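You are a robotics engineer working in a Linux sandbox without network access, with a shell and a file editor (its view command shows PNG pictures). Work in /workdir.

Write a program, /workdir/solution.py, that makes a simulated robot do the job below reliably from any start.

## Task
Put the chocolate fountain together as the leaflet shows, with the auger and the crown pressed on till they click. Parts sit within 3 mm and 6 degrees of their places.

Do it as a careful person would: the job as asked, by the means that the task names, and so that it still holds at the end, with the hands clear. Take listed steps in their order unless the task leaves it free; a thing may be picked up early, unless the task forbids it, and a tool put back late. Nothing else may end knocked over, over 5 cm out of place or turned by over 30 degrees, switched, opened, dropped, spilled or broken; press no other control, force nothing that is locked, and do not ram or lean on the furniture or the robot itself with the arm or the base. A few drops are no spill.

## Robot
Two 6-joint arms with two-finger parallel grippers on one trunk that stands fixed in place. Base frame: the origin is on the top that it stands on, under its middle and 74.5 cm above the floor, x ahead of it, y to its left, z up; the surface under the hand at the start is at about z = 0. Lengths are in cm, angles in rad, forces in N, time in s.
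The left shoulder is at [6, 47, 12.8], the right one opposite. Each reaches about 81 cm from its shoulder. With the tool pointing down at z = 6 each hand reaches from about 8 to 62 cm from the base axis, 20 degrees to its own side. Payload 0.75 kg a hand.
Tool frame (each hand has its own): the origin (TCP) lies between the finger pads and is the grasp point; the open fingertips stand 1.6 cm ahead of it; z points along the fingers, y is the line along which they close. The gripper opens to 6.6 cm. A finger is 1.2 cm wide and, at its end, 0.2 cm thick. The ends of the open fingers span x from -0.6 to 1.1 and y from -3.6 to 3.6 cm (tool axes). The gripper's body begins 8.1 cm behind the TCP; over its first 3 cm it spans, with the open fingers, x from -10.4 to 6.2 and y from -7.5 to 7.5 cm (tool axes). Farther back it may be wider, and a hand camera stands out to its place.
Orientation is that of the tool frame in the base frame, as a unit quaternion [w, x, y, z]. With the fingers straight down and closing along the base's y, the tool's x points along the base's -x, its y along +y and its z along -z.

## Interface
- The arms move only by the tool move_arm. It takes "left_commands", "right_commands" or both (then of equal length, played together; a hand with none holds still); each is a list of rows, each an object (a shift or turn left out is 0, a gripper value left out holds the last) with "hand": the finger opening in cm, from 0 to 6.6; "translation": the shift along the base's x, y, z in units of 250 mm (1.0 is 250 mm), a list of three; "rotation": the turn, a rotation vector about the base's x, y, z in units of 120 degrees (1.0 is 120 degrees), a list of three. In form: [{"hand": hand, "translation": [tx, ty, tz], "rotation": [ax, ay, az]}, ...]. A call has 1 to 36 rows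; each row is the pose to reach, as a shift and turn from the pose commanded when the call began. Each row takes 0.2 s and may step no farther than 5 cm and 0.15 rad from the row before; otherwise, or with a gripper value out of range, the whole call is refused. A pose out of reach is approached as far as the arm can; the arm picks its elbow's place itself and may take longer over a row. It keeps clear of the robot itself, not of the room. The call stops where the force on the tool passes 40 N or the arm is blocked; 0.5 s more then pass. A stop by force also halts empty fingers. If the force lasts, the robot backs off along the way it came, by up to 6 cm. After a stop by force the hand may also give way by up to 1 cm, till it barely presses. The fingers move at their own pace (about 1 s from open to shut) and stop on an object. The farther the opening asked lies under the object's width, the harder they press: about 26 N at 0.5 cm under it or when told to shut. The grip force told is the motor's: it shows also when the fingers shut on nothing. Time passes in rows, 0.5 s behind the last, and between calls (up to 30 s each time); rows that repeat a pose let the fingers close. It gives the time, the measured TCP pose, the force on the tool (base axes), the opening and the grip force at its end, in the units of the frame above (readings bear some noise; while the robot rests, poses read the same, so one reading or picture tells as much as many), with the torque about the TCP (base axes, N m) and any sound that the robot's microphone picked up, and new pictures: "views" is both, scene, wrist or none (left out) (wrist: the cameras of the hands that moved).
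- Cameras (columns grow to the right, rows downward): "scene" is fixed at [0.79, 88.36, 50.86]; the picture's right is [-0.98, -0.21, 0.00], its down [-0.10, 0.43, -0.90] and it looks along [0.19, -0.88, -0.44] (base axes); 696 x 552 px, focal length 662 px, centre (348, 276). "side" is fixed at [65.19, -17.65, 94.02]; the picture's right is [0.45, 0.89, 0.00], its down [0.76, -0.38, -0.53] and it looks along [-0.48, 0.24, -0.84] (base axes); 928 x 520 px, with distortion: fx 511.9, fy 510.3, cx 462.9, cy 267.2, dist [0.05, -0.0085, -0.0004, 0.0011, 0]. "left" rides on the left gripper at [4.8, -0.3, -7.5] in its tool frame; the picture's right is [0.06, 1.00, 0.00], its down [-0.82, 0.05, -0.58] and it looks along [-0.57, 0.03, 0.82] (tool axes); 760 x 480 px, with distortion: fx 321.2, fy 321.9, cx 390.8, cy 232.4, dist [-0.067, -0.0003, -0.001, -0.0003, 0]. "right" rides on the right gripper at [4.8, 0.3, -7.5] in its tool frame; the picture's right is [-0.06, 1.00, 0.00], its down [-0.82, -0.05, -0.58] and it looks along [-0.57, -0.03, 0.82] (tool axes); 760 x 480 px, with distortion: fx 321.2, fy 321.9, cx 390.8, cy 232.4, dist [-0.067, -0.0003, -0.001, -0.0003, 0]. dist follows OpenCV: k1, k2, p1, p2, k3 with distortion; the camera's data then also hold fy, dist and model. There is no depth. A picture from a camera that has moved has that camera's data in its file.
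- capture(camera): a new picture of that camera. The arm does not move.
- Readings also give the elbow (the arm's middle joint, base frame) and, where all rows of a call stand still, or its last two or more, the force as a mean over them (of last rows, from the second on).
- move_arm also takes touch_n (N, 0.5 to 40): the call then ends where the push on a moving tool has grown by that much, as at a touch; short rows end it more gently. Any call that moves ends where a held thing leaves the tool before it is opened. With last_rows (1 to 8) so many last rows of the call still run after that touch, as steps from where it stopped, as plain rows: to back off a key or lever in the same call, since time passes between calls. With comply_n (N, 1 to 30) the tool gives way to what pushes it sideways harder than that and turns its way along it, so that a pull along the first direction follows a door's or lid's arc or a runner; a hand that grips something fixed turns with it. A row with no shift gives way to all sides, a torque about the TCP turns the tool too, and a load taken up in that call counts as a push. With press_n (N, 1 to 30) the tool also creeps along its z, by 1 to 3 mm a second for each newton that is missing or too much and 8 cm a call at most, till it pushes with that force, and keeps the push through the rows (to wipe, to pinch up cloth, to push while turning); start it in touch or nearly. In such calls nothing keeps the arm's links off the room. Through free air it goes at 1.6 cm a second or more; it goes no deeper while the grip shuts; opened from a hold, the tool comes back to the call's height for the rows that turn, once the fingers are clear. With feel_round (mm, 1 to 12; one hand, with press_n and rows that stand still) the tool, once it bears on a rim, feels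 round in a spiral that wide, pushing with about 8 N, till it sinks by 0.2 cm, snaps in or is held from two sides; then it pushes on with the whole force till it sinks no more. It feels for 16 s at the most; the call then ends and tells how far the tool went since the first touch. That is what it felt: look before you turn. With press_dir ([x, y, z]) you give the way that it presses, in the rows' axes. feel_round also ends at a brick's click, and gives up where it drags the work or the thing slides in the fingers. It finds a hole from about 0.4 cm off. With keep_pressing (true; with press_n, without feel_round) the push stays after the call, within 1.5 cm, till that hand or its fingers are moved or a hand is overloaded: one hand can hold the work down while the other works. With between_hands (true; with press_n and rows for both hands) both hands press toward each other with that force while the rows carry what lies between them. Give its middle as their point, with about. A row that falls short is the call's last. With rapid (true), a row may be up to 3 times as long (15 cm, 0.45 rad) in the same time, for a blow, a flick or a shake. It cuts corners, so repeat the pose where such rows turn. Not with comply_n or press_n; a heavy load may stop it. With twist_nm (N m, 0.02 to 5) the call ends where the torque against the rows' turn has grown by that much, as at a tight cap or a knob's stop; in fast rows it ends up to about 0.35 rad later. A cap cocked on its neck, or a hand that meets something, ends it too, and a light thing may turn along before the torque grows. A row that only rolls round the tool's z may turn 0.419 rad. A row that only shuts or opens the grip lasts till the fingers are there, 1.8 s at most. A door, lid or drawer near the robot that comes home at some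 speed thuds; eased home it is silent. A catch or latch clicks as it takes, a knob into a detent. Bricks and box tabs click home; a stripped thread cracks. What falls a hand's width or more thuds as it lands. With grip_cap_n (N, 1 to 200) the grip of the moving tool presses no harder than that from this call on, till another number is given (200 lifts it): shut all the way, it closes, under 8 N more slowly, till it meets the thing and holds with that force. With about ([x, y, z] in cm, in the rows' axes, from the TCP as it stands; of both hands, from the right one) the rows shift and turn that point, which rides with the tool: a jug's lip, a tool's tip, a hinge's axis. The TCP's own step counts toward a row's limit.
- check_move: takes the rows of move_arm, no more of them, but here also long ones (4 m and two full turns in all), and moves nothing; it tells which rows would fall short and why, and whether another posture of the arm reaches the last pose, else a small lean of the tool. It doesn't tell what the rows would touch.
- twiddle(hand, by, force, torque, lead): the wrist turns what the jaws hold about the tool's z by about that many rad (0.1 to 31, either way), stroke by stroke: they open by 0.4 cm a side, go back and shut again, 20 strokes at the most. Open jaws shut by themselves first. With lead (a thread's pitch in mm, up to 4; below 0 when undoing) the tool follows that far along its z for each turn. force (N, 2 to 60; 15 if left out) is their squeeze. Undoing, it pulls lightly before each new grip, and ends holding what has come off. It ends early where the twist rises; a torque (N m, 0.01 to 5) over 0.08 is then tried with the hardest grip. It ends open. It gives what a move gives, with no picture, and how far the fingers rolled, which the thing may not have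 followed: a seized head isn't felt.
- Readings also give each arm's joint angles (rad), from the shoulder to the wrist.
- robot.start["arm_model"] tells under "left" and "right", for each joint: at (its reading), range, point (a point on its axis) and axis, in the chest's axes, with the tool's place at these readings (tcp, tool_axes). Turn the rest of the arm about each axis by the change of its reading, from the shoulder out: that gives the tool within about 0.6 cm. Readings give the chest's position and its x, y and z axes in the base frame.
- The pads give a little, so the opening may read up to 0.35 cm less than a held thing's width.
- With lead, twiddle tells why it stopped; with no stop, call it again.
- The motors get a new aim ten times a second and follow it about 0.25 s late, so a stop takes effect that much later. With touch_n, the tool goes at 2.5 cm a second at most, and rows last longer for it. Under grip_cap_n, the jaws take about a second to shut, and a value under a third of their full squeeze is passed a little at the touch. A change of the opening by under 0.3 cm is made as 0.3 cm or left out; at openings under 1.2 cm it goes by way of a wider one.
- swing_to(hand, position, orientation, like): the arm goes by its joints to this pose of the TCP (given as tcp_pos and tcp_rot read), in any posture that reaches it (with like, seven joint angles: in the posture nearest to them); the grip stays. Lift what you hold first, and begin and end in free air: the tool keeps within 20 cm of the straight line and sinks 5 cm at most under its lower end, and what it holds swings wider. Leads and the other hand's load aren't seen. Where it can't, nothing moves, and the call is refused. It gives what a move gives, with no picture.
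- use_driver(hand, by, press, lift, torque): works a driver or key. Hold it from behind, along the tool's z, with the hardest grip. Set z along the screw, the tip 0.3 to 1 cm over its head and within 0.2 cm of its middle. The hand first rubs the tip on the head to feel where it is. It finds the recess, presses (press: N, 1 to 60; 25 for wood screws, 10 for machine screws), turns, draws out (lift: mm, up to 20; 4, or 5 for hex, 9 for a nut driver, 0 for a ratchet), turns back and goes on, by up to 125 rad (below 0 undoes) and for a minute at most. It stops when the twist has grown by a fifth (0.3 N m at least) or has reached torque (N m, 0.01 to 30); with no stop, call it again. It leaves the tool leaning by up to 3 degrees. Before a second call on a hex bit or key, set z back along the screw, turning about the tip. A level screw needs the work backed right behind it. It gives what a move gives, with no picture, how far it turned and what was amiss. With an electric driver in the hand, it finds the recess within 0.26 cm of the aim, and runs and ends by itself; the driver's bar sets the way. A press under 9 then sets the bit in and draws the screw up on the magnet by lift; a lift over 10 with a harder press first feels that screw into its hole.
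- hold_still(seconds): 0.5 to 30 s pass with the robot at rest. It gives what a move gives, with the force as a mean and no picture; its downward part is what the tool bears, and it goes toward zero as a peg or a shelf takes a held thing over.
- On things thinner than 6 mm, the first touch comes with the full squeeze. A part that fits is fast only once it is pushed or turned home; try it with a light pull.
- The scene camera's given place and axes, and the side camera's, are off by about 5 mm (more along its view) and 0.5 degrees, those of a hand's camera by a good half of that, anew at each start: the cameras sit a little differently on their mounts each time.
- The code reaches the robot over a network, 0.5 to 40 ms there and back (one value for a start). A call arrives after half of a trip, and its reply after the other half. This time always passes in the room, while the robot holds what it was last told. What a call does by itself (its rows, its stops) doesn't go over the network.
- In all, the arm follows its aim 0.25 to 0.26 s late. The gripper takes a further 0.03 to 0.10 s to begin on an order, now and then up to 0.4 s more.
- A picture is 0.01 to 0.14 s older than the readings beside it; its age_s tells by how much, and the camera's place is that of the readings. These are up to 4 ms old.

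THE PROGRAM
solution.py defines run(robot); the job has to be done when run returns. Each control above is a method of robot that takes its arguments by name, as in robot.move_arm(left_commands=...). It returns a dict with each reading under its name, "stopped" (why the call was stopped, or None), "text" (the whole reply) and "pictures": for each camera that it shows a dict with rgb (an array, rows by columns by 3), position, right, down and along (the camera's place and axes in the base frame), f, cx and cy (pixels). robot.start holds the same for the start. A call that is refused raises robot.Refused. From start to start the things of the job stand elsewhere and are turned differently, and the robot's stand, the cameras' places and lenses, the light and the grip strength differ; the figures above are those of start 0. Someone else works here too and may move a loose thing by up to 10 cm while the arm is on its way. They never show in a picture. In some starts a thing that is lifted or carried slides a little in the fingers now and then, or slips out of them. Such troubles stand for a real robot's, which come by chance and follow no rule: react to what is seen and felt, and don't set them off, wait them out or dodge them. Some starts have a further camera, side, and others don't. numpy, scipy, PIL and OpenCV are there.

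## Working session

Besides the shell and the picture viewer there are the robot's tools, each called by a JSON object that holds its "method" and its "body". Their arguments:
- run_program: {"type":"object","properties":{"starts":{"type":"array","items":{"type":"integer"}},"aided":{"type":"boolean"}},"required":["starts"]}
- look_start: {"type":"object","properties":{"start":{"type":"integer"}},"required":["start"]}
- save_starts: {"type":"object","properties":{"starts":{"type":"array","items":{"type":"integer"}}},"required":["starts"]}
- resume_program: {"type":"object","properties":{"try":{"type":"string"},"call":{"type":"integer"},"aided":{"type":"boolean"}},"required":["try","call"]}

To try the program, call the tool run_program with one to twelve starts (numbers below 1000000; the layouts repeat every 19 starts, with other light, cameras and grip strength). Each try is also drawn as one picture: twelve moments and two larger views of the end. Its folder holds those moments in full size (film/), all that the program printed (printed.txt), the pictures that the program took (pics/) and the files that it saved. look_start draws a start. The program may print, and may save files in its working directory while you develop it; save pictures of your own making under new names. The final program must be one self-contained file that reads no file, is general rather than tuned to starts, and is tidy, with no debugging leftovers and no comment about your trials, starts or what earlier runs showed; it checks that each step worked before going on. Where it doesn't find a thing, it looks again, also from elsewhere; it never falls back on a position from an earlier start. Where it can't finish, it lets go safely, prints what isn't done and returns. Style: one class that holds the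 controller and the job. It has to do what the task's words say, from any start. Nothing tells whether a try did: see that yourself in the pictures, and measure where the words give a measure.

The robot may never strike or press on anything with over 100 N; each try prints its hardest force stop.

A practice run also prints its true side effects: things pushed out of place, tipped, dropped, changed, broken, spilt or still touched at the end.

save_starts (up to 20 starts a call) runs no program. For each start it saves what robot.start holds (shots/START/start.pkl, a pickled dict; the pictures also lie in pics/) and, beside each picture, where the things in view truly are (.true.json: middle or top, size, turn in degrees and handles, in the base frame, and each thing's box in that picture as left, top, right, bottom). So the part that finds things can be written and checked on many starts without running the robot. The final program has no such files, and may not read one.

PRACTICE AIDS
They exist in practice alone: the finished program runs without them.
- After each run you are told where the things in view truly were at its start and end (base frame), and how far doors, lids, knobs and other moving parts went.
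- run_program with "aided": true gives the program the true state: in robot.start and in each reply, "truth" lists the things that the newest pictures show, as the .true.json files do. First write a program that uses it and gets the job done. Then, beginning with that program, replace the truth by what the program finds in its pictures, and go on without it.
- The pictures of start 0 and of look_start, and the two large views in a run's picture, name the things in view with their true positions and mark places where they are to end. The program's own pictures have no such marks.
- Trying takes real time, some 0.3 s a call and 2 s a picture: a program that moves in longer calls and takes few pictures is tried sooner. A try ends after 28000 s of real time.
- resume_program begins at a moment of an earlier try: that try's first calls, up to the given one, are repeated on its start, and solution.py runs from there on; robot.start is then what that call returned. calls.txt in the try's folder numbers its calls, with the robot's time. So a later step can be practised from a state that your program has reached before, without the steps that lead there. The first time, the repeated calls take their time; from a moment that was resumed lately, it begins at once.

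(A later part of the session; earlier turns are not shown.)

```bash
cd /workdir/src; wc -l *.py; cat p1_geom.py
```

```text
    78 dbg.py
     7 ed.py
  1023 final.py
   205 p1_geom.py
   198 p2_vis.py
   620 p3_job.py
    12 x_stop.py
  2143 total
"""Puts the chocolate fountain together: bowl, tower, auger, three tiers, crown.

The parts are found by fitting their known outlines to the edges in the hand cameras' pictures.
One Kalman filter takes these fits and tracks the parts, the cameras' mounts and the errors of the
arms' readings, so that every move is planned in true coordinates. Units: cm, rad, N.
Poses are 4 x 4 matrices; a twist is a small shift and turn in a pose's own axes.
"""
import re
from collections import namedtuple
from copy import deepcopy
from types import SimpleNamespace

import cv2
import numpy as np
from scipy.spatial.transform import Rotation

# Half sections of the parts as closed outlines: radius, height, 1 where the corner shows as a ring.
SECTIONS = {
    'base': [(0, 0, 0), (6.8, 0, 0), (6.97, .5, 1), (6.5, 5.6, 0), (6.2, 6, 0), (5.79, 6.2, 1),
             (1.14, 6.2, 1), (1.14, 7.3, 1), (.95, 7.6, 0), (.73, 7.6, 0), (.55, 7.4, 1),
             (.55, 6.4, 0), (0, 6.4, 0)],
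    'bowl': [(1.2, 0, 0), (5.78, 0, 1), (7.58, 2, 1), (7.75, 3.4, 1), (7.44, 3.4, 1), (7.29, 2, 1),
             (5.69, .3, 1), (2.25, .3, 1), (2.25, 2.2, 1), (2.02, 2.2, 0), (1.91, 2.03, 1),
             (1.91, .3, 1), (1.2, .3, 1)],
    'tower': [(1.24, 0, 1), (1.8, 0, 1), (1.8, 3.06, 0), (2.35, 3.06, 1), (2.35, 3.69, 1),
              (2.03, 3.69, 1), (2.03, 6.88, 1), (1.79, 6.88, 1), (1.79, 9.88, 1), (1.56, 9.88, 1),
              (1.56, 13.2, 1), (1.24, 13.2, 1)],
    'auger': [(0, 0, 0), (.39, 0, 0), (.39, 12.76, 0), (.64, 12.76, 1), (.64, 15.2, 1), (0, 15.2, 0)],
    'crown': [(2.44, 2.7, 1), (2.7, 2.7, 1), (2.7, 1.8, 1), (1.95, 1, 0), (1.95, 0, 1), (1.62, 0, 0),
              (1.62, .8, 0), (1.24, .8, 1), (1.24, 1.1, 1), (1.65, 1.1, 1), (2.44, 1.8, 1)],
    **{name: [(bore, 2.5, 1), (bore + .32, 2.5, 1), (bore + .32, 1.38, 1), (rim - .5, .8, 1),
              (rim - .16, .5, 0), (rim, 0, 1), (rim - .3, 0, 0), (rim - .6, .55, 0), (bore, 1.12, 1)]
       for name, bore, rim in [('large tier', 2.12, 5.6), ('middle tier', 1.89, 4.6),
                               ('small tier', 1.65, 3.6)]}}
SECTIONS = {name: np.array(corners, float) for name, corners in SECTIONS.items()}
FLIGHT = SimpleNamespace(radius=1.15, pitch=1.85, low=1.55, high=12.65)   # the auger's helix
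RADIUS = {name: max(section[:, 0].max(), FLIGHT.radius) for name, section in SECTIONS.items()}
HEIGHT = {name: section[:, 1].max() for name, section in SECTIONS.items()}
LARGEST_FIRST = ('bowl', 'base', 'large tier', 'middle tier', 'tower', 'small tier', 'crown', 'auger')

# The steps in the leaflet's order. seat: height of the part's foot in the finished fountain;
# grip, past: where the fingertips take it (height, distance beyond its axis); width: of that place;
# pitches: leans of the tool (degrees), best first; mouths: where it has to be threaded on the way
# down, as the guiding part, the height on that part and the height on the part itself.
Step = namedtuple('Step', 'seat grip past width pitches mouths')
STEPS = {
    'bowl': Step(6.2, .6, .2, 4.5, (30, 36, 42), [('base', 7.6, 0)]),
    'tower': Step(6.5, 10.3, .6, 3.12, (55, 45, 65, 35, 78), [('bowl', 2.2, 0)]),
    'auger': Step(6.2, 13.1, .5, 1.28, (65, 55, 72, 80), [('tower', 13.2, 0), ('tower', 13.2, 1.5)]),
    'large tier': Step(9.07, 1.4, .05, 4.9, (42, 45), [('tower', 13.2, 1.1), ('tower', 6.88, 1.1)]),
    'middle tier': Step(12.26, 1.4, .05, 4.4, (38, 42, 45), [('tower', 13.2, 1.1), ('tower', 9.88, 1.1)]),
    'small tier': Step(15.26, 1.4, .05, 3.92, (38, 42, 45), [('tower', 13.2, 1.1)]),
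    'crown': Step(18.9, 1, .3, 5.3, (38, 42, 45, 60), [('tower', 13.2, 0)])}
PRESS_OPENING = {'auger': 0., 'crown': 4.6}   # the parts that click, and how the fingers stand on them

# The arms: joint axes, the links behind them with their masses (kg), and the joints' ranges.
HANDS = ('left', 'right')
SHOULDER = {'left': np.array([6, 47, 12.8]), 'right': np.array([6, -47, 12.8])}
AXES = np.array([[0, 0, 1], [0, 1, 0], [0, 1, 0], [0, 0, 1], [0, 1, 0], [0, 0, 1.]])
LINKS = np.array([[0, 0, 0], [5.955, 0, 30], [0, 0, 20], [0, 0, 10], [0, 0, 10.47], [0, 0, 9.5]])
MASSES = np.array([0, .79, .32, .41, .12, .6])
MASS_ALONG = np.array([0, .7, .5, .5, .5, .1])
RANGES = np.array([[-3.05, 3.05], [-1.81, 1.22], [.04, 3.1], [-3.05, 3.05], [-1.83, 2.19], [-3.05, 3.05]])
STIFFNESS = np.array([43, 265, 227, 35, 37, 10.])   # N m per rad
MOUNT = {'left': np.array([4.77, -.28, -7.46, -.4902, -.4614, 1.4592]),
         'right': np.array([4.76, .31, -7.46, -.4686, -.4978, 1.5745])}
# Spheres (x, y, z, radius in tool axes) that cover the gripper's body, its cameras and the wrist.
HAND_SPHERES = np.array([[0, y, -10.6, 2.8] for y in (-5, 0, 5)] + [[0, y, -5, 2.6] for y in (-3.6, 3.6)]
                        + [[-9.2, y, -11.6, 2.4] for y in (-1.2, 1.2)]
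                        + [[-5, 0, -12, 3], [5, 0, -9.3, 1.6], [0, 0, -15, 4]])
# Places from which a hand looks over its half of the table: x, |y|, turn off the arm's line, pitch.
SURVEY = [(35, 41, 15, 25), (34, 24, 25, 20), (30, 17, 80, 20), (20, 24, 35, 20), (23, 17, 45, 25), (23, 9, 25, 40)]
# Spread of the errors in an arm's readings: a wandering rest, tool, joints, stand, sag, link lengths.
ARM_ERRORS = np.r_[[.07] * 3, [.003] * 3, [.15] * 3, [.01] * 3, .012, .012, .015, .025, .035, .05,
                   [.3] * 3, .003, .003, .015, .015, .15, .15]

# A finger in tool axes, y counted from its pad: its two long edges, and its blade and root as hulls.
FINGER_EDGES = np.array([[[.795, .24, 1.6], [1.686, 2.083, -2.755]], [[-.22, .008, 1.512], [-2.22, .565, -4.011]]])
FINGER_HULLS = [np.array([[.8, 0, 1.6], [-.2, 0, 1.6], [.8, .24, 1.6], [-2.7, .7, -5.3], [-2.7, 2.5, -5.3],
                          [1.9, .54, -3.9], [1.9, 2.55, -3.9]]),
                np.array([[1.9, .54, -3.9], [1.9, 2.55, -3.9], [2.25, .72, -4.5], [2.35, 3, -4.8],
                          [2.4, 3.1, -5.8], [2.1, 3.1, -8], [2.1, .8, -8], [-2.7, .7, -5.3], [-2.7, .9, -8]])]
TIP = FINGER_HULLS[0][1]   # the corner that is lowest when the tool leans forward
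OPEN = 6.6


def turn(vector):
    return cv2.Rodrigues(np.asarray(vector, float))[0]


def pose_of(position=(0, 0, 0), rotation=np.eye(3)):
    pose = np.eye(4)
    pose[:3, :3], pose[:3, 3] = rotation, position
    return pose


def from_twist(twist):
    return pose_of(twist[:3], turn(twist[3:]))


def to_twist(pose):
    return np.r_[pose[:3, 3], Rotation.from_matrix(pose[:3, :3]).as_rotvec()]


def inverse(pose):
    return pose_of(-pose[:3, 3] @ pose[:3, :3], pose[:3, :3].T)


def apply(pose, points):
    return points @ pose[:3, :3].T + pose[:3, 3]


def adjoint(pose):
    """Carries a twist from the pose's own axes into those that the pose is given in."""
    matrix = np.kron(np.eye(2), pose[:3, :3])
    matrix[:3, 3:] = np.cross(pose[:3, 3], pose[:3, :3].T).T
    return matrix


def tool_axes(heading, pitch):
    """Fingers leaning forward from straight down by pitch, with the camera on the upper side."""
    return turn([0, 0, heading]) @ turn([0, -pitch, 0]) @ np.diag([1., -1, -1])


def chain(hand, joints):
    """The tool's pose, its Jacobian in base axes and the gravity torques (N m) at these angles."""
    rotation, points, axes = np.eye(3), [SHOULDER[hand]], []
    for axis, link, angle in zip(AXES, LINKS, joints):
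        axes.append(rotation @ axis)
        rotation = rotation @ turn(axis * angle)
        points.append(points[-1] + rotation @ link)
    points, axes = np.array(points), np.array(axes)
    centres = points[:-1] + MASS_ALONG[:, None] * np.diff(points, axis=0)
    levers = np.array([MASSES[j:] @ (centres[j:] - points[j]) for j in range(6)])
    return SimpleNamespace(pose=pose_of(points[-1], rotation), points=points,
                           jacobian=np.c_[np.cross(axes, points[-1] - points[:-1]), axes].T,
                           gravity=(np.cross(levers, [0, 0, -.0981]) * axes).sum(1))


def solve_arm(hand, pose, margin=.02):
    """The elbow-up joint angles for a tool pose, or None where it is out of reach."""
    wrist = pose[:3, 3] - LINKS[4:, 2].sum() * pose[:3, 2] - SHOULDER[hand]
    upper, fore, crook = np.linalg.norm(LINKS[1]), LINKS[2:4, 2].sum(), np.arctan2(*LINKS[1, ::2])
    cosine = (wrist @ wrist - upper ** 2 - fore ** 2) / (2 * upper * fore)
    if abs(cosine) > np.cos(.15 + 2 * margin):
        return None
    bend, waist = np.arccos(cosine), np.arctan2(wrist[1], wrist[0])
    lift = np.arctan2(np.hypot(*wrist[:2]), wrist[2]) - np.arctan2(fore * np.sin(bend), upper + fore * cosine)
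    rest = (turn([0, 0, waist]) @ turn([0, lift + bend, 0])).T @ pose[:3, :3]
    joints = np.array([waist, lift - crook, bend + crook, np.arctan2(rest[1, 2], rest[0, 2]),
                       np.arccos(np.clip(rest[2, 2], -1, 1)), np.arctan2(rest[2, 1], -rest[2, 0])])
    return joints if ((joints > RANGES[:, 0] + margin) & (joints < RANGES[:, 1] - margin)).all() else None


def error_basis(arm):
    """The twist of the tool for one unit of each of the errors in ARM_ERRORS."""
    to_tool = np.kron(np.eye(2), arm.pose[:3, :3].T)
    links = np.c_[(arm.points[[2, 4]] - arm.points[[1, 2]]) / 30, np.zeros((2, 3))].T
    return to_tool @ np.c_[np.eye(6), to_tool.T, arm.jacobian, np.eye(6, 3), (arm.jacobian * arm.gravity)[:, 1:5], links]


def friction_lead(arm, sense):
    """How far the command must lie ahead of joints that last moved in this sense (+1 or -1)."""
    load = arm.gravity[1]
    return (np.array([0, -4.75 - 1.95 * load, -9, 0, 0, 0])
            + sense * [2.5, 5.25 + 1.45 * abs(load), 9, 3.5, 4.5, 3]) / 1000


def clearances(arm, obstacles):
    """The arm's least gap to each obstacle: a pose with the radii and heights of cylinders that stand on it."""
    centres = np.vstack([apply(arm.pose, HAND_SPHERES[:, :3]), np.linspace(arm.points[2], arm.points[4], 6),
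                         np.linspace(arm.points[1], arm.points[2], 6)[3:]])
    sizes, gaps = np.r_[HAND_SPHERES[:, 3], [4] * 9], []
    for pose, radii, heights in obstacles:
        x, y, z = apply(inverse(pose), centres).T[..., None]
        gaps.append(min(np.hypot(np.maximum(np.hypot(x, y) - radii, 0), z - np.clip(z, 0, heights)).min(1) - sizes))
    return np.array(gaps)


def raised(pose, height):
    return pose_of([0, 0, height]) @ pose


def along(pose, height):
    return pose @ pose_of([0, 0, height])


def tilt(pose):
    return np.arccos(np.clip(pose[2, 2], -1, 1))


def spread_of(*deviations):
    return np.diag(np.square(deviations))


def other(hand):
    return HANDS[hand == 'left']


def facing(hand, point, offset, pitch):
    """Tool axes that point from the shoulder to the point, turned forward by offset (degrees)."""
    line = np.arctan2(point[1] - SHOULDER[hand][1], point[0] - SHOULDER[hand][0])
    return tool_axes(line + np.sign(SHOULDER[hand][1]) * np.radians(offset), np.radians(pitch))
```

```bash
cd /workdir/src; cat p2_vis.py
```

```text
def both_fingers(points, opening):
    shifted = points + [0, opening / 2, 0]
    return [shifted, shifted * [1, -1, 1]]


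def project(view, points):
    """Pixels of points in camera axes."""
    return points[..., :2] / np.maximum(points[..., 2:], .3) * view.focal + view.centre


def make_view(picture, hulls=()):
    """An undistorted picture with its field of edge directions; hulls (camera axes) are blanked."""
    focal = np.array([picture['f'], picture.get('fy', picture['f'])])
    centre = np.array([picture['cx'], picture['cy']]) - .5
    lens = np.array([[focal[0], 0, centre[0]], [0, focal[1], centre[1]], [0, 0, 1]])
    size = picture['rgb'].shape[1::-1]
    maps = cv2.initUndistortRectifyMap(lens, np.array(picture.get('dist', [0.] * 5)), None, lens, size, cv2.CV_32FC1)
    image = cv2.GaussianBlur(cv2.remap(picture['rgb'], *maps, cv2.INTER_CUBIC).astype(np.float32) + 25, (0, 0), .8)
    view = SimpleNamespace(focal=focal, centre=centre, image=image, free=np.zeros(size[::-1], np.uint8))
    view.free[3:-3, 3:-3] = 1
    for hull in hulls:
        corners = cv2.convexHull(project(view, hull).round().astype(np.int32))
        cv2.fillPoly(view.free, [corners], 0)
        cv2.polylines(view.free, [corners], True, 0, 9)
    across, down = cv2.Sobel(image, -1, 1, 0) / image / 8, cv2.Sobel(image, -1, 0, 1) / image / 8
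    weight = view.free / (cv2.dilate((across ** 2 + down ** 2).sum(2), np.ones((5, 5))) + .03 ** 2)
    field = np.dstack([(across ** 2 - down ** 2).sum(2) * weight, 2 * (across * down).sum(2) * weight])
    view.field = cv2.GaussianBlur(field, (0, 0), 1.1)
    return view


def read(image, pixels, mode=cv2.INTER_LINEAR):
    return cv2.remap(image, pixels.astype(np.float32), None, mode, borderMode=cv2.BORDER_REPLICATE)


def hidden(name, points, eye):
    """Which points the part hides from the eye, all in the part's axes."""
    rays = eye - points
    length = np.linalg.norm(rays, axis=1)
    rays = rays / length[:, None]
    square = (rays[:, :2] ** 2).sum(1)
    mixed, rest = (rays[:, :2] * points[:, :2]).sum(1), (points[:, :2] ** 2).sum(1)
    (r0, z0, _), (r1, z1, _) = SECTIONS[name].T[..., None], np.roll(SECTIONS[name], -1, 0).T[..., None]
    with np.errstate(all='ignore'):
        along = (z0 - points[:, 2]) / rays[:, 2]
        radius = np.sqrt(rest + 2 * along * mixed + along ** 2 * square)
        hits = (z0 == z1) & (along > .06) & (along < length) & ((radius - r0) * (radius - r1) < 0)
        slope = (r1 - r0) / (z1 - z0)
        level = r0 + slope * (points[:, 2] - z0)
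        a, b = square - (slope * rays[:, 2]) ** 2, mixed - level * slope * rays[:, 2]
        for sign in (-1, 1):
            along = (sign * np.sqrt(b * b - a * (rest - level ** 2)) - b) / a
            height = points[:, 2] + along * rays[:, 2]
            hits |= (along > .06) & (along < length) & ((height - z0) * (height - z1) < 0)
        hits = hits.any(0)
        if name == 'auger':
            half = np.sqrt(mixed ** 2 - square * (rest - FLIGHT.radius ** 2))
            along = np.linspace(np.maximum((-mixed - half) / square, .15), (half - mixed) / square, 6)
            path = points + along[..., None] * rays
            angle = np.unwrap(np.arctan2(path[..., 1], path[..., 0]), axis=0)
            sheet = np.floor((path[..., 2] - FLIGHT.low) / FLIGHT.pitch - angle / (2 * np.pi))
            within = (path[1:, :, 2] > FLIGHT.low) & (path[:-1, :, 2] < FLIGHT.high)
            hits |= (along[-1] > along[0]) & ((np.diff(sheet, axis=0) != 0) & within).any(0)
    return hits


def outline(name, eye, spacing=.0125):
    """Points and tangents on the part's edges that the eye sees, about spacing (rad) apart."""
    section, pieces = SECTIONS[name], []
    reach = np.hypot(*eye[:2])

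    def circle(radius, angle, height, rise=0.):
        cos, sin, one = np.cos(angle), np.sin(angle), np.ones(len(angle))
        pieces.append(np.c_[radius * cos, radius * sin, height * one, -sin, cos, rise * one])

    for (radius, height, ring), (next_radius, next_height, _) in zip(section, np.roll(section, -1, 0)):
        distance = max(np.linalg.norm(eye - [0, 0, height]), 5)
        if ring:
            count = int(np.clip(2 * np.pi * radius / distance / spacing, 8, 160))
            circle(radius, (np.arange(count) + radius + height) * 2 * np.pi / count, height)
        if radius == next_radius and 0 < radius < reach / 1.2:
            count = int(abs(next_height - height) * reach / distance ** 2 / spacing)
            heights = np.linspace(height, next_height, 2 * count + 1)[1::2]
            for sign in (-1, 1):
                angle = np.arctan2(eye[1], eye[0]) + sign * np.arccos(radius / reach)
                circle(radius + .003, np.full(count, angle), heights, 1e3)
    if name == 'auger':
        rise = FLIGHT.pitch / (2 * np.pi * FLIGHT.radius)
        heights = np.arange(FLIGHT.low, FLIGHT.high, rise * spacing * np.linalg.norm(eye - [0, 0, 7]))
        circle(FLIGHT.radius, (heights - FLIGHT.low) / FLIGHT.pitch * 2 * np.pi, heights, rise)
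    rows = np.vstack(pieces)
    rows = rows[~hidden(name, rows[:, :3], eye)]
    return rows[:, :3], rows[:, 3:] / np.linalg.norm(rows[:, 3:], axis=1)[:, None]


def finger_outline(opening):
    edges = np.vstack(both_fingers(FINGER_EDGES, opening))
    points = np.vstack([np.linspace(*edge, 42)[1:-1] for edge in edges])
    return points, np.repeat(edges[:, 1] - edges[:, 0], 40, 0)


def trace(view, pose, points, tangents):
    """The unblanked edge points in the picture: pixels, normals, and shifts along these per twist."""
    seen = apply(pose, points)
    pixels = project(view, seen)
    column, row = np.clip(pixels.round().astype(int), 0, np.array(view.free.shape[::-1]) - 1).T
    keep = (seen[:, 2] > 1.5) & (view.free[row, column] > 0)
    points, seen, pixels = points[keep], seen[keep], pixels[keep]
    normals = (project(view, apply(pose, points + .01 * tangents[keep])) - pixels)[:, ::-1] * [1, -1]
    normals /= np.linalg.norm(normals, axis=1)[:, None] + 1e-12
    slopes = np.c_[normals * view.focal, -(normals * (pixels - view.centre)).sum(1)] / seen[:, 2:] @ pose[:3, :3]
    return SimpleNamespace(points=points, pixels=pixels, normals=normals, count=len(points),
                           share=keep.sum() / max(len(keep), 1), slopes=np.c_[slopes, np.cross(points, slopes)])


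def match(view, pose, edges, twists):
    """For each twist of the pose, how well the edge points agree with the picture's edge directions."""
    every = edges.count // 150 + 1
    points, (across, down) = edges.points[::every], edges.normals[::every].T
    basis = np.array([np.broadcast_to(axis, points.shape) for axis in np.eye(3)]
                     + [np.cross(axis, points) for axis in np.eye(3)]) @ pose[:3, :3].T
    moved = apply(pose, points) + np.tensordot(twists, basis, 1)
    wanted = np.c_[across ** 2 - down ** 2, 2 * across * down]
    return np.tensordot(read(view.field, project(view, moved)), wanted, 2) / len(points)


def nearest_edges(view, edges, reach):
    """Distance (pixels) along each normal to the likeliest edge within reach, and its weight."""
    steps = np.arange(-reach - 1.5, reach + 1.51, .5)
    lines = edges.pixels[:, None] + steps[:, None] * edges.normals[:, None]
    side = 1.2 * edges.normals[:, None, ::-1] * [1, -1]
    colours = sum(read(view.image, lines + k * side, cv2.INTER_CUBIC) for k in (-1, 0, 1))
    contrast = np.linalg.norm(colours[:, 2:] - colours[:, :-2], axis=2) / colours.mean((1, 2))[:, None]
    before, at, after, steps = contrast[:, :-2], contrast[:, 1:-1], contrast[:, 2:], steps[2:-2]
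    merit = ((at >= before) & (at > after) & (at > .02)) * at / (at + .08) * np.exp(-(steps / reach) ** 2)
    best = np.arange(edges.count), merit.argmax(1)
    before, at, after = before[best], at[best], after[best]
    offsets = steps[best[1]] + .25 * np.clip((before - after) / np.minimum(before - 2 * at + after, -1e-6), -1, 1)
    return offsets, (merit[best] > 0) * at ** 2 / (at ** 2 + .07 ** 2)


def search(view, pose, edges, spread):
    """The twist within the covariance spread at which the edge points agree best with the picture."""
    root = np.linalg.cholesky(spread + 1e-10 * np.eye(6))
    _, pixels, directions = np.linalg.svd(edges.slopes @ root / edges.count ** .5, full_matrices=False)
    pixels = np.maximum(pixels, 1e-3)
    grid = np.meshgrid(*[np.linspace(-3, 3, 2 * int(min(3 * p + 1, 60)) + 1) for p in pixels[:2]])
    tries = np.c_[grid[0].ravel(), grid[1].ravel(), np.zeros((grid[0].size, 4))]
    random = np.random.default_rng(0)
    for step in (3, 2, 1.5, 1, .5):
        merit = match(view, pose, edges, tries @ directions @ root.T) - .004 * (tries ** 2).sum(1)
        best = tries[np.argsort(-merit)[:int(12 * step)]]
        noise = random.normal(size=(24 * len(best), 6)) * np.minimum(step / pixels, 1)
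        tries = np.vstack([best, np.repeat(best, 24, 0) + noise])
    return best[0] @ directions @ root.T


def fit(view, pose, spread, shape):
    """Fits a thing expected at pose (camera axes) to the picture; shape(eye) gives its outline."""
    twist = np.zeros(6)
    prior = np.linalg.inv(spread + 1e-10 * np.eye(6))
    for reach in (None, 4, 3, 2, 2):
        moved = pose @ from_twist(twist)
        edges = trace(view, moved, *shape(inverse(moved)[:3, 3]))
        if edges.count < 25:
            return SimpleNamespace(quality=0., share=0., count=0)
        if reach is None:
            twist = search(view, pose, edges, spread)
            continue
        offsets, strength = nearest_edges(view, edges, reach)
        step = np.zeros(6)
        for _ in range(5):
            weights = min(1, 150 / edges.count) * strength / (1 + (4 * (offsets - edges.slopes @ step) / reach) ** 2)
            information = edges.slopes.T * weights @ edges.slopes
            step = np.linalg.solve(information + prior, edges.slopes.T @ (weights * offsets) - prior @ twist)
        twist = to_twist(from_twist(twist) @ from_twist(step))
    on_edges = (strength * (abs(offsets - edges.slopes @ step) < .8)).mean()
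    return SimpleNamespace(twist=twist, information=information, share=edges.share, count=edges.count,
                           quality=min(match(view, moved, edges, step[None])[0], .6 * on_edges))


def scan(view, camera, name, rest):
    """Merits and poses of a part anywhere on the table, best first; rest is its pose over the origin."""
    cell = np.mgrid[-2:2:.2, -2:2:.2].reshape(2, -1).T
    twists = np.c_[cell @ rest[:2, :3], np.zeros((len(cell), 3))]
    found = []
    for place in np.mgrid[-4:58:4, -56:58:4].reshape(2, -1).T:
        guess = pose_of([*place, 0]) @ rest
        pose = inverse(camera) @ guess
        if (abs(project(view, pose[:3, 3]) - view.centre) > view.centre).any():
            continue
        edges = trace(view, pose, *outline(name, inverse(pose)[:3, 3], .02))
        if edges.share > .3 and edges.count > 15:
            merit = match(view, pose, edges, twists) * edges.share ** .5
            found.append((merit.max(), guess @ from_twist(twists[merit.argmax()])))
    return sorted(found, key=lambda entry: -entry[0])
```

```bash
cd /workdir/src; sed -n 1,330p p3_job.py
```

```text
class FountainJob:
    """The estimator, the arm controller and the job. A step that goes wrong raises RuntimeError."""

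    def __init__(self, robot):
        self.robot, self.reply = robot, robot.start
        self.command = {hand: self.reading(hand) for hand in HANDS}
        self.aim = self.joints()
        self.sense = {hand: np.ones(6, int) for hand in HANDS}
        self.trim = {hand: np.zeros((3, 6)) for hand in HANDS}
        self.random = np.random.default_rng(1)
        self.todo, self.clicked, self.taken_from = list(STEPS), set(), {}
        cameras = {hand + ' camera': hand for hand in HANDS}
        deviations = {**dict.fromkeys(HANDS, ARM_ERRORS), **dict.fromkeys(cameras, [.25, .25, .4, .006, .006, .006]),
                      **dict.fromkeys(SECTIONS, [0] * 6)}
        ends = np.cumsum([len(values) for values in deviations.values()])
        self.slot = {name: slice(end - len(deviations[name]), end) for name, end in zip(deviations, ends)}
        self.belief = SimpleNamespace(
            parent=dict(cameras), local={name: from_twist(MOUNT[hand]) for name, hand in cameras.items()},
            errors={hand: 0 * ARM_ERRORS for hand in HANDS},
            spread=spread_of(*np.concatenate(list(deviations.values()))))

    # ---- Readings and the filter ----

    def reading(self, hand):
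        rotation = Rotation.from_quat(np.roll(self.reply[hand + '_tcp_rot'], -1)).as_matrix()
        return pose_of(self.reply[hand + '_tcp_pos'], rotation)

    def joints(self):
        angles = {hand: solve_arm(hand, self.reading(hand), -.05) for hand in HANDS}
        for hand, signs in zip(HANDS, ([-1, 1, 1, -1, 1, -1], 1)):
            if angles[hand] is None:
                angles[hand] = np.delete(self.reply[hand + '_joint angles'], 2) * signs
        return angles

    def opening(self, hand):
        return self.reply[hand + '_gripper_width']

    def parts(self, *parents):
        """The known parts that rest on the table (None), on the base or in a hand; all if none is named."""
        known = self.belief.parent
        return [name for name in LARGEST_FIRST if name in known and (not parents or known[name] in parents)]

    def locate(self, frame, joints):
        """A frame's true pose, and its twist in base axes per unit of each error in the filter."""
        if frame is None:
            return np.eye(4), np.zeros((6, len(self.belief.spread)))
        pose, effect = self.locate(self.belief.parent.get(frame), joints)
        if frame in HANDS:
            arm = chain(frame, joints[frame])
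            basis = error_basis(arm)
            pose = arm.pose @ from_twist(basis @ self.belief.errors[frame])
        else:
            pose, basis = pose @ self.belief.local[frame], np.eye(6)
        effect[:, self.slot[frame]] = adjoint(pose) @ basis
        return pose, effect

    def relative(self, frame, origin, joints=None):
        """A frame's pose in the axes of origin, and its own twist per unit of each error."""
        (pose, effect), (zero, zero_effect) = (self.locate(f, joints or self.joints()) for f in (frame, origin))
        return inverse(zero) @ pose, adjoint(inverse(pose)) @ (effect - zero_effect)

    def pose(self, frame, origin=None):
        return self.relative(frame, origin)[0]

    def attach(self, name, parent, spread, pose=None):
        """Lets a part ride on parent from now on; with a pose, all that was known of it is dropped."""
        belief, slot = self.belief, self.slot[name]
        carry = np.eye(len(belief.spread))
        belief.local[name], carry[slot] = self.relative(name, parent) if pose is None else (pose, 0)
        belief.parent[name] = parent
        belief.spread = carry @ belief.spread @ carry.T
        belief.spread[slot, slot] += spread

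    def slack(self, name):
        """The covariance of what may have happened to a part unseen: a nudge, or a slide in the grip."""
        slack, slot, parent = np.zeros_like(self.belief.spread), self.slot[name], self.belief.parent[name]
        spin = .15 * (name == 'auger')
        if parent in HANDS:
            grip = adjoint(pose_of([0, 0, STEPS[name].grip + .3], self.belief.local[name][:3, :3].T))
            slack[slot, slot] = grip @ spread_of(.25, .06, .25, .02, .07, .02) @ grip.T + spread_of(0, 0, 0, 0, 0, spin)
        elif parent:
            slack[slot, slot] = spread_of(.08, .08, .15, .02, .02, spin) * (name in self.todo)
            slack[self.slot['base'], self.slot['base']] = spread_of(.3, .3, 0, 0, 0, 0)
        else:
            slack[slot, slot] = spread_of(.4, .4, .03, .008, .008, spin)
        return slack

    def measure(self, shot, name, shape, slack=0, least=.2):
        """Fits an outline to a picture and, if it agrees well enough, corrects the filter by it."""
        belief = self.belief
        pose, effect = self.relative(name, shot.camera, shot.joints)
        wide = effect @ (belief.spread + slack) @ effect.T + 1e-10 * np.eye(6)
        found = fit(shot.view, pose, wide, shape)
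        found.good = found.quality > least
        if not found.good:
            return found
        noise = np.linalg.inv(found.information + 1e-3 * np.eye(6))
        surprise = found.twist + noise @ np.linalg.solve(wide, found.twist)
        sight = .003 * np.r_[inverse(pose)[:3, 3], 0, 0, 0]
        noise += spread_of(.02, .02, .02, .004, .004, .004) + np.outer(sight, sight)
        if surprise @ np.linalg.solve(effect @ belief.spread @ effect.T + noise, surprise) > 18:
            found.good = found.quality > .22 and found.count >= (50 if name in self.todo[:1] else 100)
            if not found.good:
                return found
            belief.spread = belief.spread + slack
        shared = effect @ belief.spread
        gain = np.linalg.solve(shared @ effect.T + noise, shared).T
        spread, change = belief.spread - gain @ shared, gain @ surprise
        belief.spread = (spread + spread.T) / 2
        for hand in HANDS:
            belief.errors[hand] += change[self.slot[hand]]
        for frame, local in belief.local.items():
            belief.local[frame] = local @ from_twist(change[self.slot[frame]])
        return found

    # ---- Looking ----

    def shoot(self, hand, calibrate=False):
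        """Takes a picture with a hand's camera; the fingers in it tell how the camera is mounted."""
        picture = self.robot.capture(camera=hand)['pictures'][hand]
        shot = SimpleNamespace(camera=hand + ' camera', joints=self.joints())
        if calibrate:
            shot.view = make_view(picture)
            self.measure(shot, hand, lambda eye: finger_outline(self.opening(hand)), least=.3)
        hulls = [apply(self.pose(each, shot.camera), points) for each in HANDS for hull in FINGER_HULLS
                 for points in both_fingers(hull, self.opening(each))]
        shot.view = make_view(picture, [hull for hull in hulls if hull[:, 2].min() > 0])
        return shot

    def see(self, shot, name, doubt=1):
        """Measures one part in a picture, leaving out the edges that other parts hide."""
        others = {each: self.relative(name, each, shot.joints)[0] for each in self.parts() if each != name}
        eyes = {each: self.relative(shot.camera, each, shot.joints)[0][:3, 3] for each in others}

        def shape(eye):
            points, tangents = outline(name, eye)
            for each, pose in others.items():
                if np.linalg.norm(pose[:2, 3]) < 25:
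                    keep = ~hidden(each, apply(pose, points), eyes[each])
                    points, tangents = points[keep], tangents[keep]
            return points, tangents

        return self.measure(shot, name, shape, doubt * self.slack(name), .17)

    def look(self, *hands):
        """Measures all parts in new pictures of these hands, and returns the names of those seen."""
        for name in self.parts(*HANDS):
            self.belief.spread += .1 * self.slack(name)
        seen = set()
        for hand in hands:
            shot = self.shoot(hand)
            near = [name for name in self.parts() if np.linalg.norm(self.pose(name, shot.camera)[:3, 3]) < 45]
            seen |= {name for name in near if self.see(shot, name).good}
        return seen | {self.belief.parent[name] for name in seen if name not in self.todo}

    def expect(self, names, *hands):
        """Makes sure of these parts. One that a wider search doesn't show either counts as lost."""
        for name in set(names) - self.look(*hands):
            if not any(self.see(self.shoot(hand), self.marker(name), 6).good for hand in hands[::-1]):
                if name not in self.parts(*HANDS):
                    del self.belief.parent[name]
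                raise RuntimeError(f'the {name} is not seen where it should be')

    def marker(self, name):
        """The part by which this one is recognised: the bowl stands in for the base that it covers."""
        return 'bowl' if name == 'base' and 'bowl' not in self.todo else name

    def overlaps(self, name, pose):
        return any(np.hypot(*(self.pose(each) - pose)[:2, 3]) < .75 * (RADIUS[each] + RADIUS[name])
                   for each in self.parts(None) if each != name)

    def identify(self, name, shots):
        """Searches the pictures for a part on the table, and keeps the place that most of them bear out."""
        before, best, marker = self.belief, (.18, None), self.marker(name)
        lift = STEPS[marker].seat if marker != name else 0
        rest, guesses = pose_of([0, 0, lift if name == 'base' else .3]), []
        for shot in shots:
            camera = self.relative(shot.camera, None, shot.joints)[0]
            guesses += [(merit, raised(pose, -lift), shot) for merit, pose in scan(shot.view, camera, marker, rest)[:12]
                        if not self.overlaps(name, pose)][:2]
        for _, pose, first in sorted(guesses, key=lambda guess: -guess[0])[:8]:
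            for spin in np.arange(6 if name == 'auger' else 1) * np.pi / 3:
                self.belief = deepcopy(before)
                self.attach(name, None, spread_of(1, 1, .03 if name == 'base' else .2, .004, .004, .3 * (name == 'auger')),
                            pose @ pose_of(rotation=turn([0, 0, spin])))
                fits = [self.see(first, marker)]
                if fits[0].good:
                    fits += [self.see(shot, marker) for shot in shots if shot is not first]
                weights = np.array([found.share ** 2 for found in fits])
                merit = weights @ [found.quality for found in fits] / (weights.sum() + .3)
                if merit > best[0] and not self.overlaps(name, self.pose(name)):
                    best = merit, self.belief
        self.belief = best[1] or before
        return best[0]

    def survey(self, hand, scatter):
        """Takes pictures over a hand's half of the table, from places up to scatter off the usual ones."""
        shots = []
        self.park(other(hand))
        for x, y, offset, pitch in SURVEY:
            point = np.array([x, y * np.sign(SHOULDER[hand][1]), 30]) + scatter * self.random.uniform([-.5, -1, 0], 1)
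            self.travel(hand, pose_of(point, facing(hand, point, offset, pitch)))
            shots.append(self.shoot(hand, calibrate=True))
            for name in self.parts():
                self.see(shots[-1], name)
        return shots

    def find(self):
        """Finds all parts whose place isn't known, looking again from elsewhere while one is missing."""
        for scatter in (0, 4, 6, None):
            missing = [name for name in LARGEST_FIRST if name not in self.parts()]
            if not missing:
                return
            if scatter is None:
                raise RuntimeError('not found: ' + ', '.join(missing))
            shots = [shot for hand in HANDS for shot in self.survey(hand, scatter)]
            for name in missing:
                self.identify(name, shots)

    # ---- Moving ----

    def joints_for(self, hand, pose, margin=.02):
        """The joint readings at which the tool truly has this pose, or None."""
        joints = solve_arm(hand, pose, -.05)
        for _ in range(2):
            if joints is not None:
                error = from_twist(error_basis(chain(hand, joints)) @ self.belief.errors[hand])
                joints = solve_arm(hand, pose @ inverse(error), margin)
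        return joints

    def note(self, reply):
        """Takes in a reply; the farther an arm has moved, the less is known of its wandering error."""
        before, self.reply = self.joints(), reply
        if re.search('heard:.*(snap|click)', reply['text']):
            self.clicked.update(self.todo[:1])
        for hand, joints in self.joints().items():
            kept = np.exp(-np.linalg.norm(joints - before[hand]) - .01)
            rest = slice(self.slot[hand].start, self.slot[hand].start + 6)
            self.belief.errors[hand][:6] *= kept
            self.belief.spread[rest] *= kept
            self.belief.spread[:, rest] *= kept
            self.belief.spread[rest, rest] += (1 - kept ** 2) * spread_of(*ARM_ERRORS[:6])

    def send(self, hand, commands):
        """Plays commanded joint angles as rows of move_arm, splitting steps that are too long."""
        poses = [self.command[hand]]
        for joints in commands:
            start = poses[-1]
            step = to_twist(inverse(start) @ chain(hand, joints).pose)
            count = int(max(np.linalg.norm(step[:3]) / 4.8, np.linalg.norm(step[3:]) / .145)) + 1
            poses += [start @ from_twist(step * (i + 1) / count) for i in range(count)]
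        while len(poses) > 1:
            rows = []
            for pose in poses[1:37]:
                rotation = to_twist(pose @ inverse(poses[0]))[3:]
                if np.linalg.norm(rotation) > 2.8:
                    break
                rows.append({'translation': ((pose - poses[0])[:3, 3] / 25).tolist(),
                             'rotation': (rotation / np.radians(120)).tolist()})
            self.note(self.robot.move_arm(**{hand + '_commands': rows}))
            poses = poses[len(rows):]
            self.command[hand] = poses[0]
            if self.reply['stopped']:
                self.command[hand], self.aim[hand] = self.reading(hand), self.joints()[hand]
                raise RuntimeError(f'the {hand} arm was stopped: {self.reply["stopped"]}')

    def drive(self, hand, path, pushes=None):
        """Runs through joint angles, leading the joints by their friction and by a downward push."""
        commands = []
        for joints, push in zip(path, np.zeros(len(path)) if pushes is None else pushes):
            change, arm = joints - self.aim[hand], chain(hand, joints)
            sense = np.where(abs(change) > 3e-4, np.sign(change), self.sense[hand]).astype(int)
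            self.aim[hand], self.sense[hand] = joints, sense
            commands.append(joints + friction_lead(arm, sense) + self.trim[hand][sense, range(6)]
                            - push * arm.jacobian[2] / 100 / STIFFNESS)
        self.send(hand, commands + commands[-1:])

    def settle(self, hand):
        """Corrects joints that have come to rest off their aim, unless the tool bears on something."""
        for _ in range(4):
            aim, error = self.aim[hand], self.aim[hand] - self.joints()[hand]
            miss = chain(hand, aim).jacobian @ error
            if np.linalg.norm(miss * [1, 1, .5, 6, 6, 1]) < .12 or self.reply[hand + '_wrist_force'][2] > 9:
                return
            off = abs(error) > [.0006, .001, .001, .002, .002, .003]
            short = off & (error * self.sense[hand] > 0)
            self.trim[hand][self.sense[hand], range(6)] += error * np.where(short, .8, .5 * off)
            self.trim[hand] = self.trim[hand].clip(-.015, .015)
            self.aim[hand] = aim - error * off
            self.drive(hand, [aim])

    def line(self, hand, start, goal, pace):
        """Joint angles that move the tool in a straight line, by pace (cm) a row."""
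        step = to_twist(inverse(start) @ goal)
        count = int(np.linalg.norm(step * [1, 1, 1, 20, 20, 20]) / pace) + 1
        path = [self.joints_for(hand, start @ from_twist(step * (i + 1) / count)) for i in range(count)]
        if any(joints is None for joints in path):
            raise RuntimeError(f'the {hand} arm cannot reach {goal[:3, 3].round(1)}')
        return path

    def glide(self, hand, goal, pace):
        path = self.line(hand, self.pose(hand), goal, pace)
        self.aim[hand] = self.joints()[hand]
        self.drive(hand, path)

    def grip(self, hand, *openings):
        """Moves the fingers from one opening to the next; in small steps they meet a thing gently."""
        rows = [{'hand': float(np.clip(opening, 0, OPEN))} for opening in np.repeat(openings, 2)]
        self.note(self.robot.move_arm(**{hand + '_commands': rows}))

    def headroom(self):
        """A height just over the fountain as it now stands."""
        return 1 + max([HEIGHT['base']] + [self.belief.local[name][2, 3] + HEIGHT[name] for name in self.parts('base')])

    def aloft(self, hand, pose):
        """The pose raised, as far as the arm can, till the hand and its load are above all other parts."""
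        hanging = max([2] + [np.linalg.norm(self.belief.local[name][:3, 3]) for name in self.parts(hand)])
        lowest = min(pose[2, 3] - hanging, *(apply(pose, HAND_SPHERES[:, :3])[:, 2] - HAND_SPHERES[:, 3]))
        for rise in np.arange(max(HEIGHT['auger'] + 1.5, self.headroom()) + 1.5 - lowest, 0, -.5):
            if self.joints_for(hand, raised(pose, rise), .03) is not None:
                return raised(pose, rise)
        return pose

    def travel(self, hand, goal):
        """Goes up, across by the joints without sinking, and down to the goal."""
        here = self.pose(hand)
        if np.linalg.norm(to_twist(inverse(here) @ goal) * [1, 1, 1, 10, 10, 10]) < 1.5:
            return
        end = self.aloft(hand, goal)
        up = self.line(hand, here, self.aloft(hand, here), 2)
```

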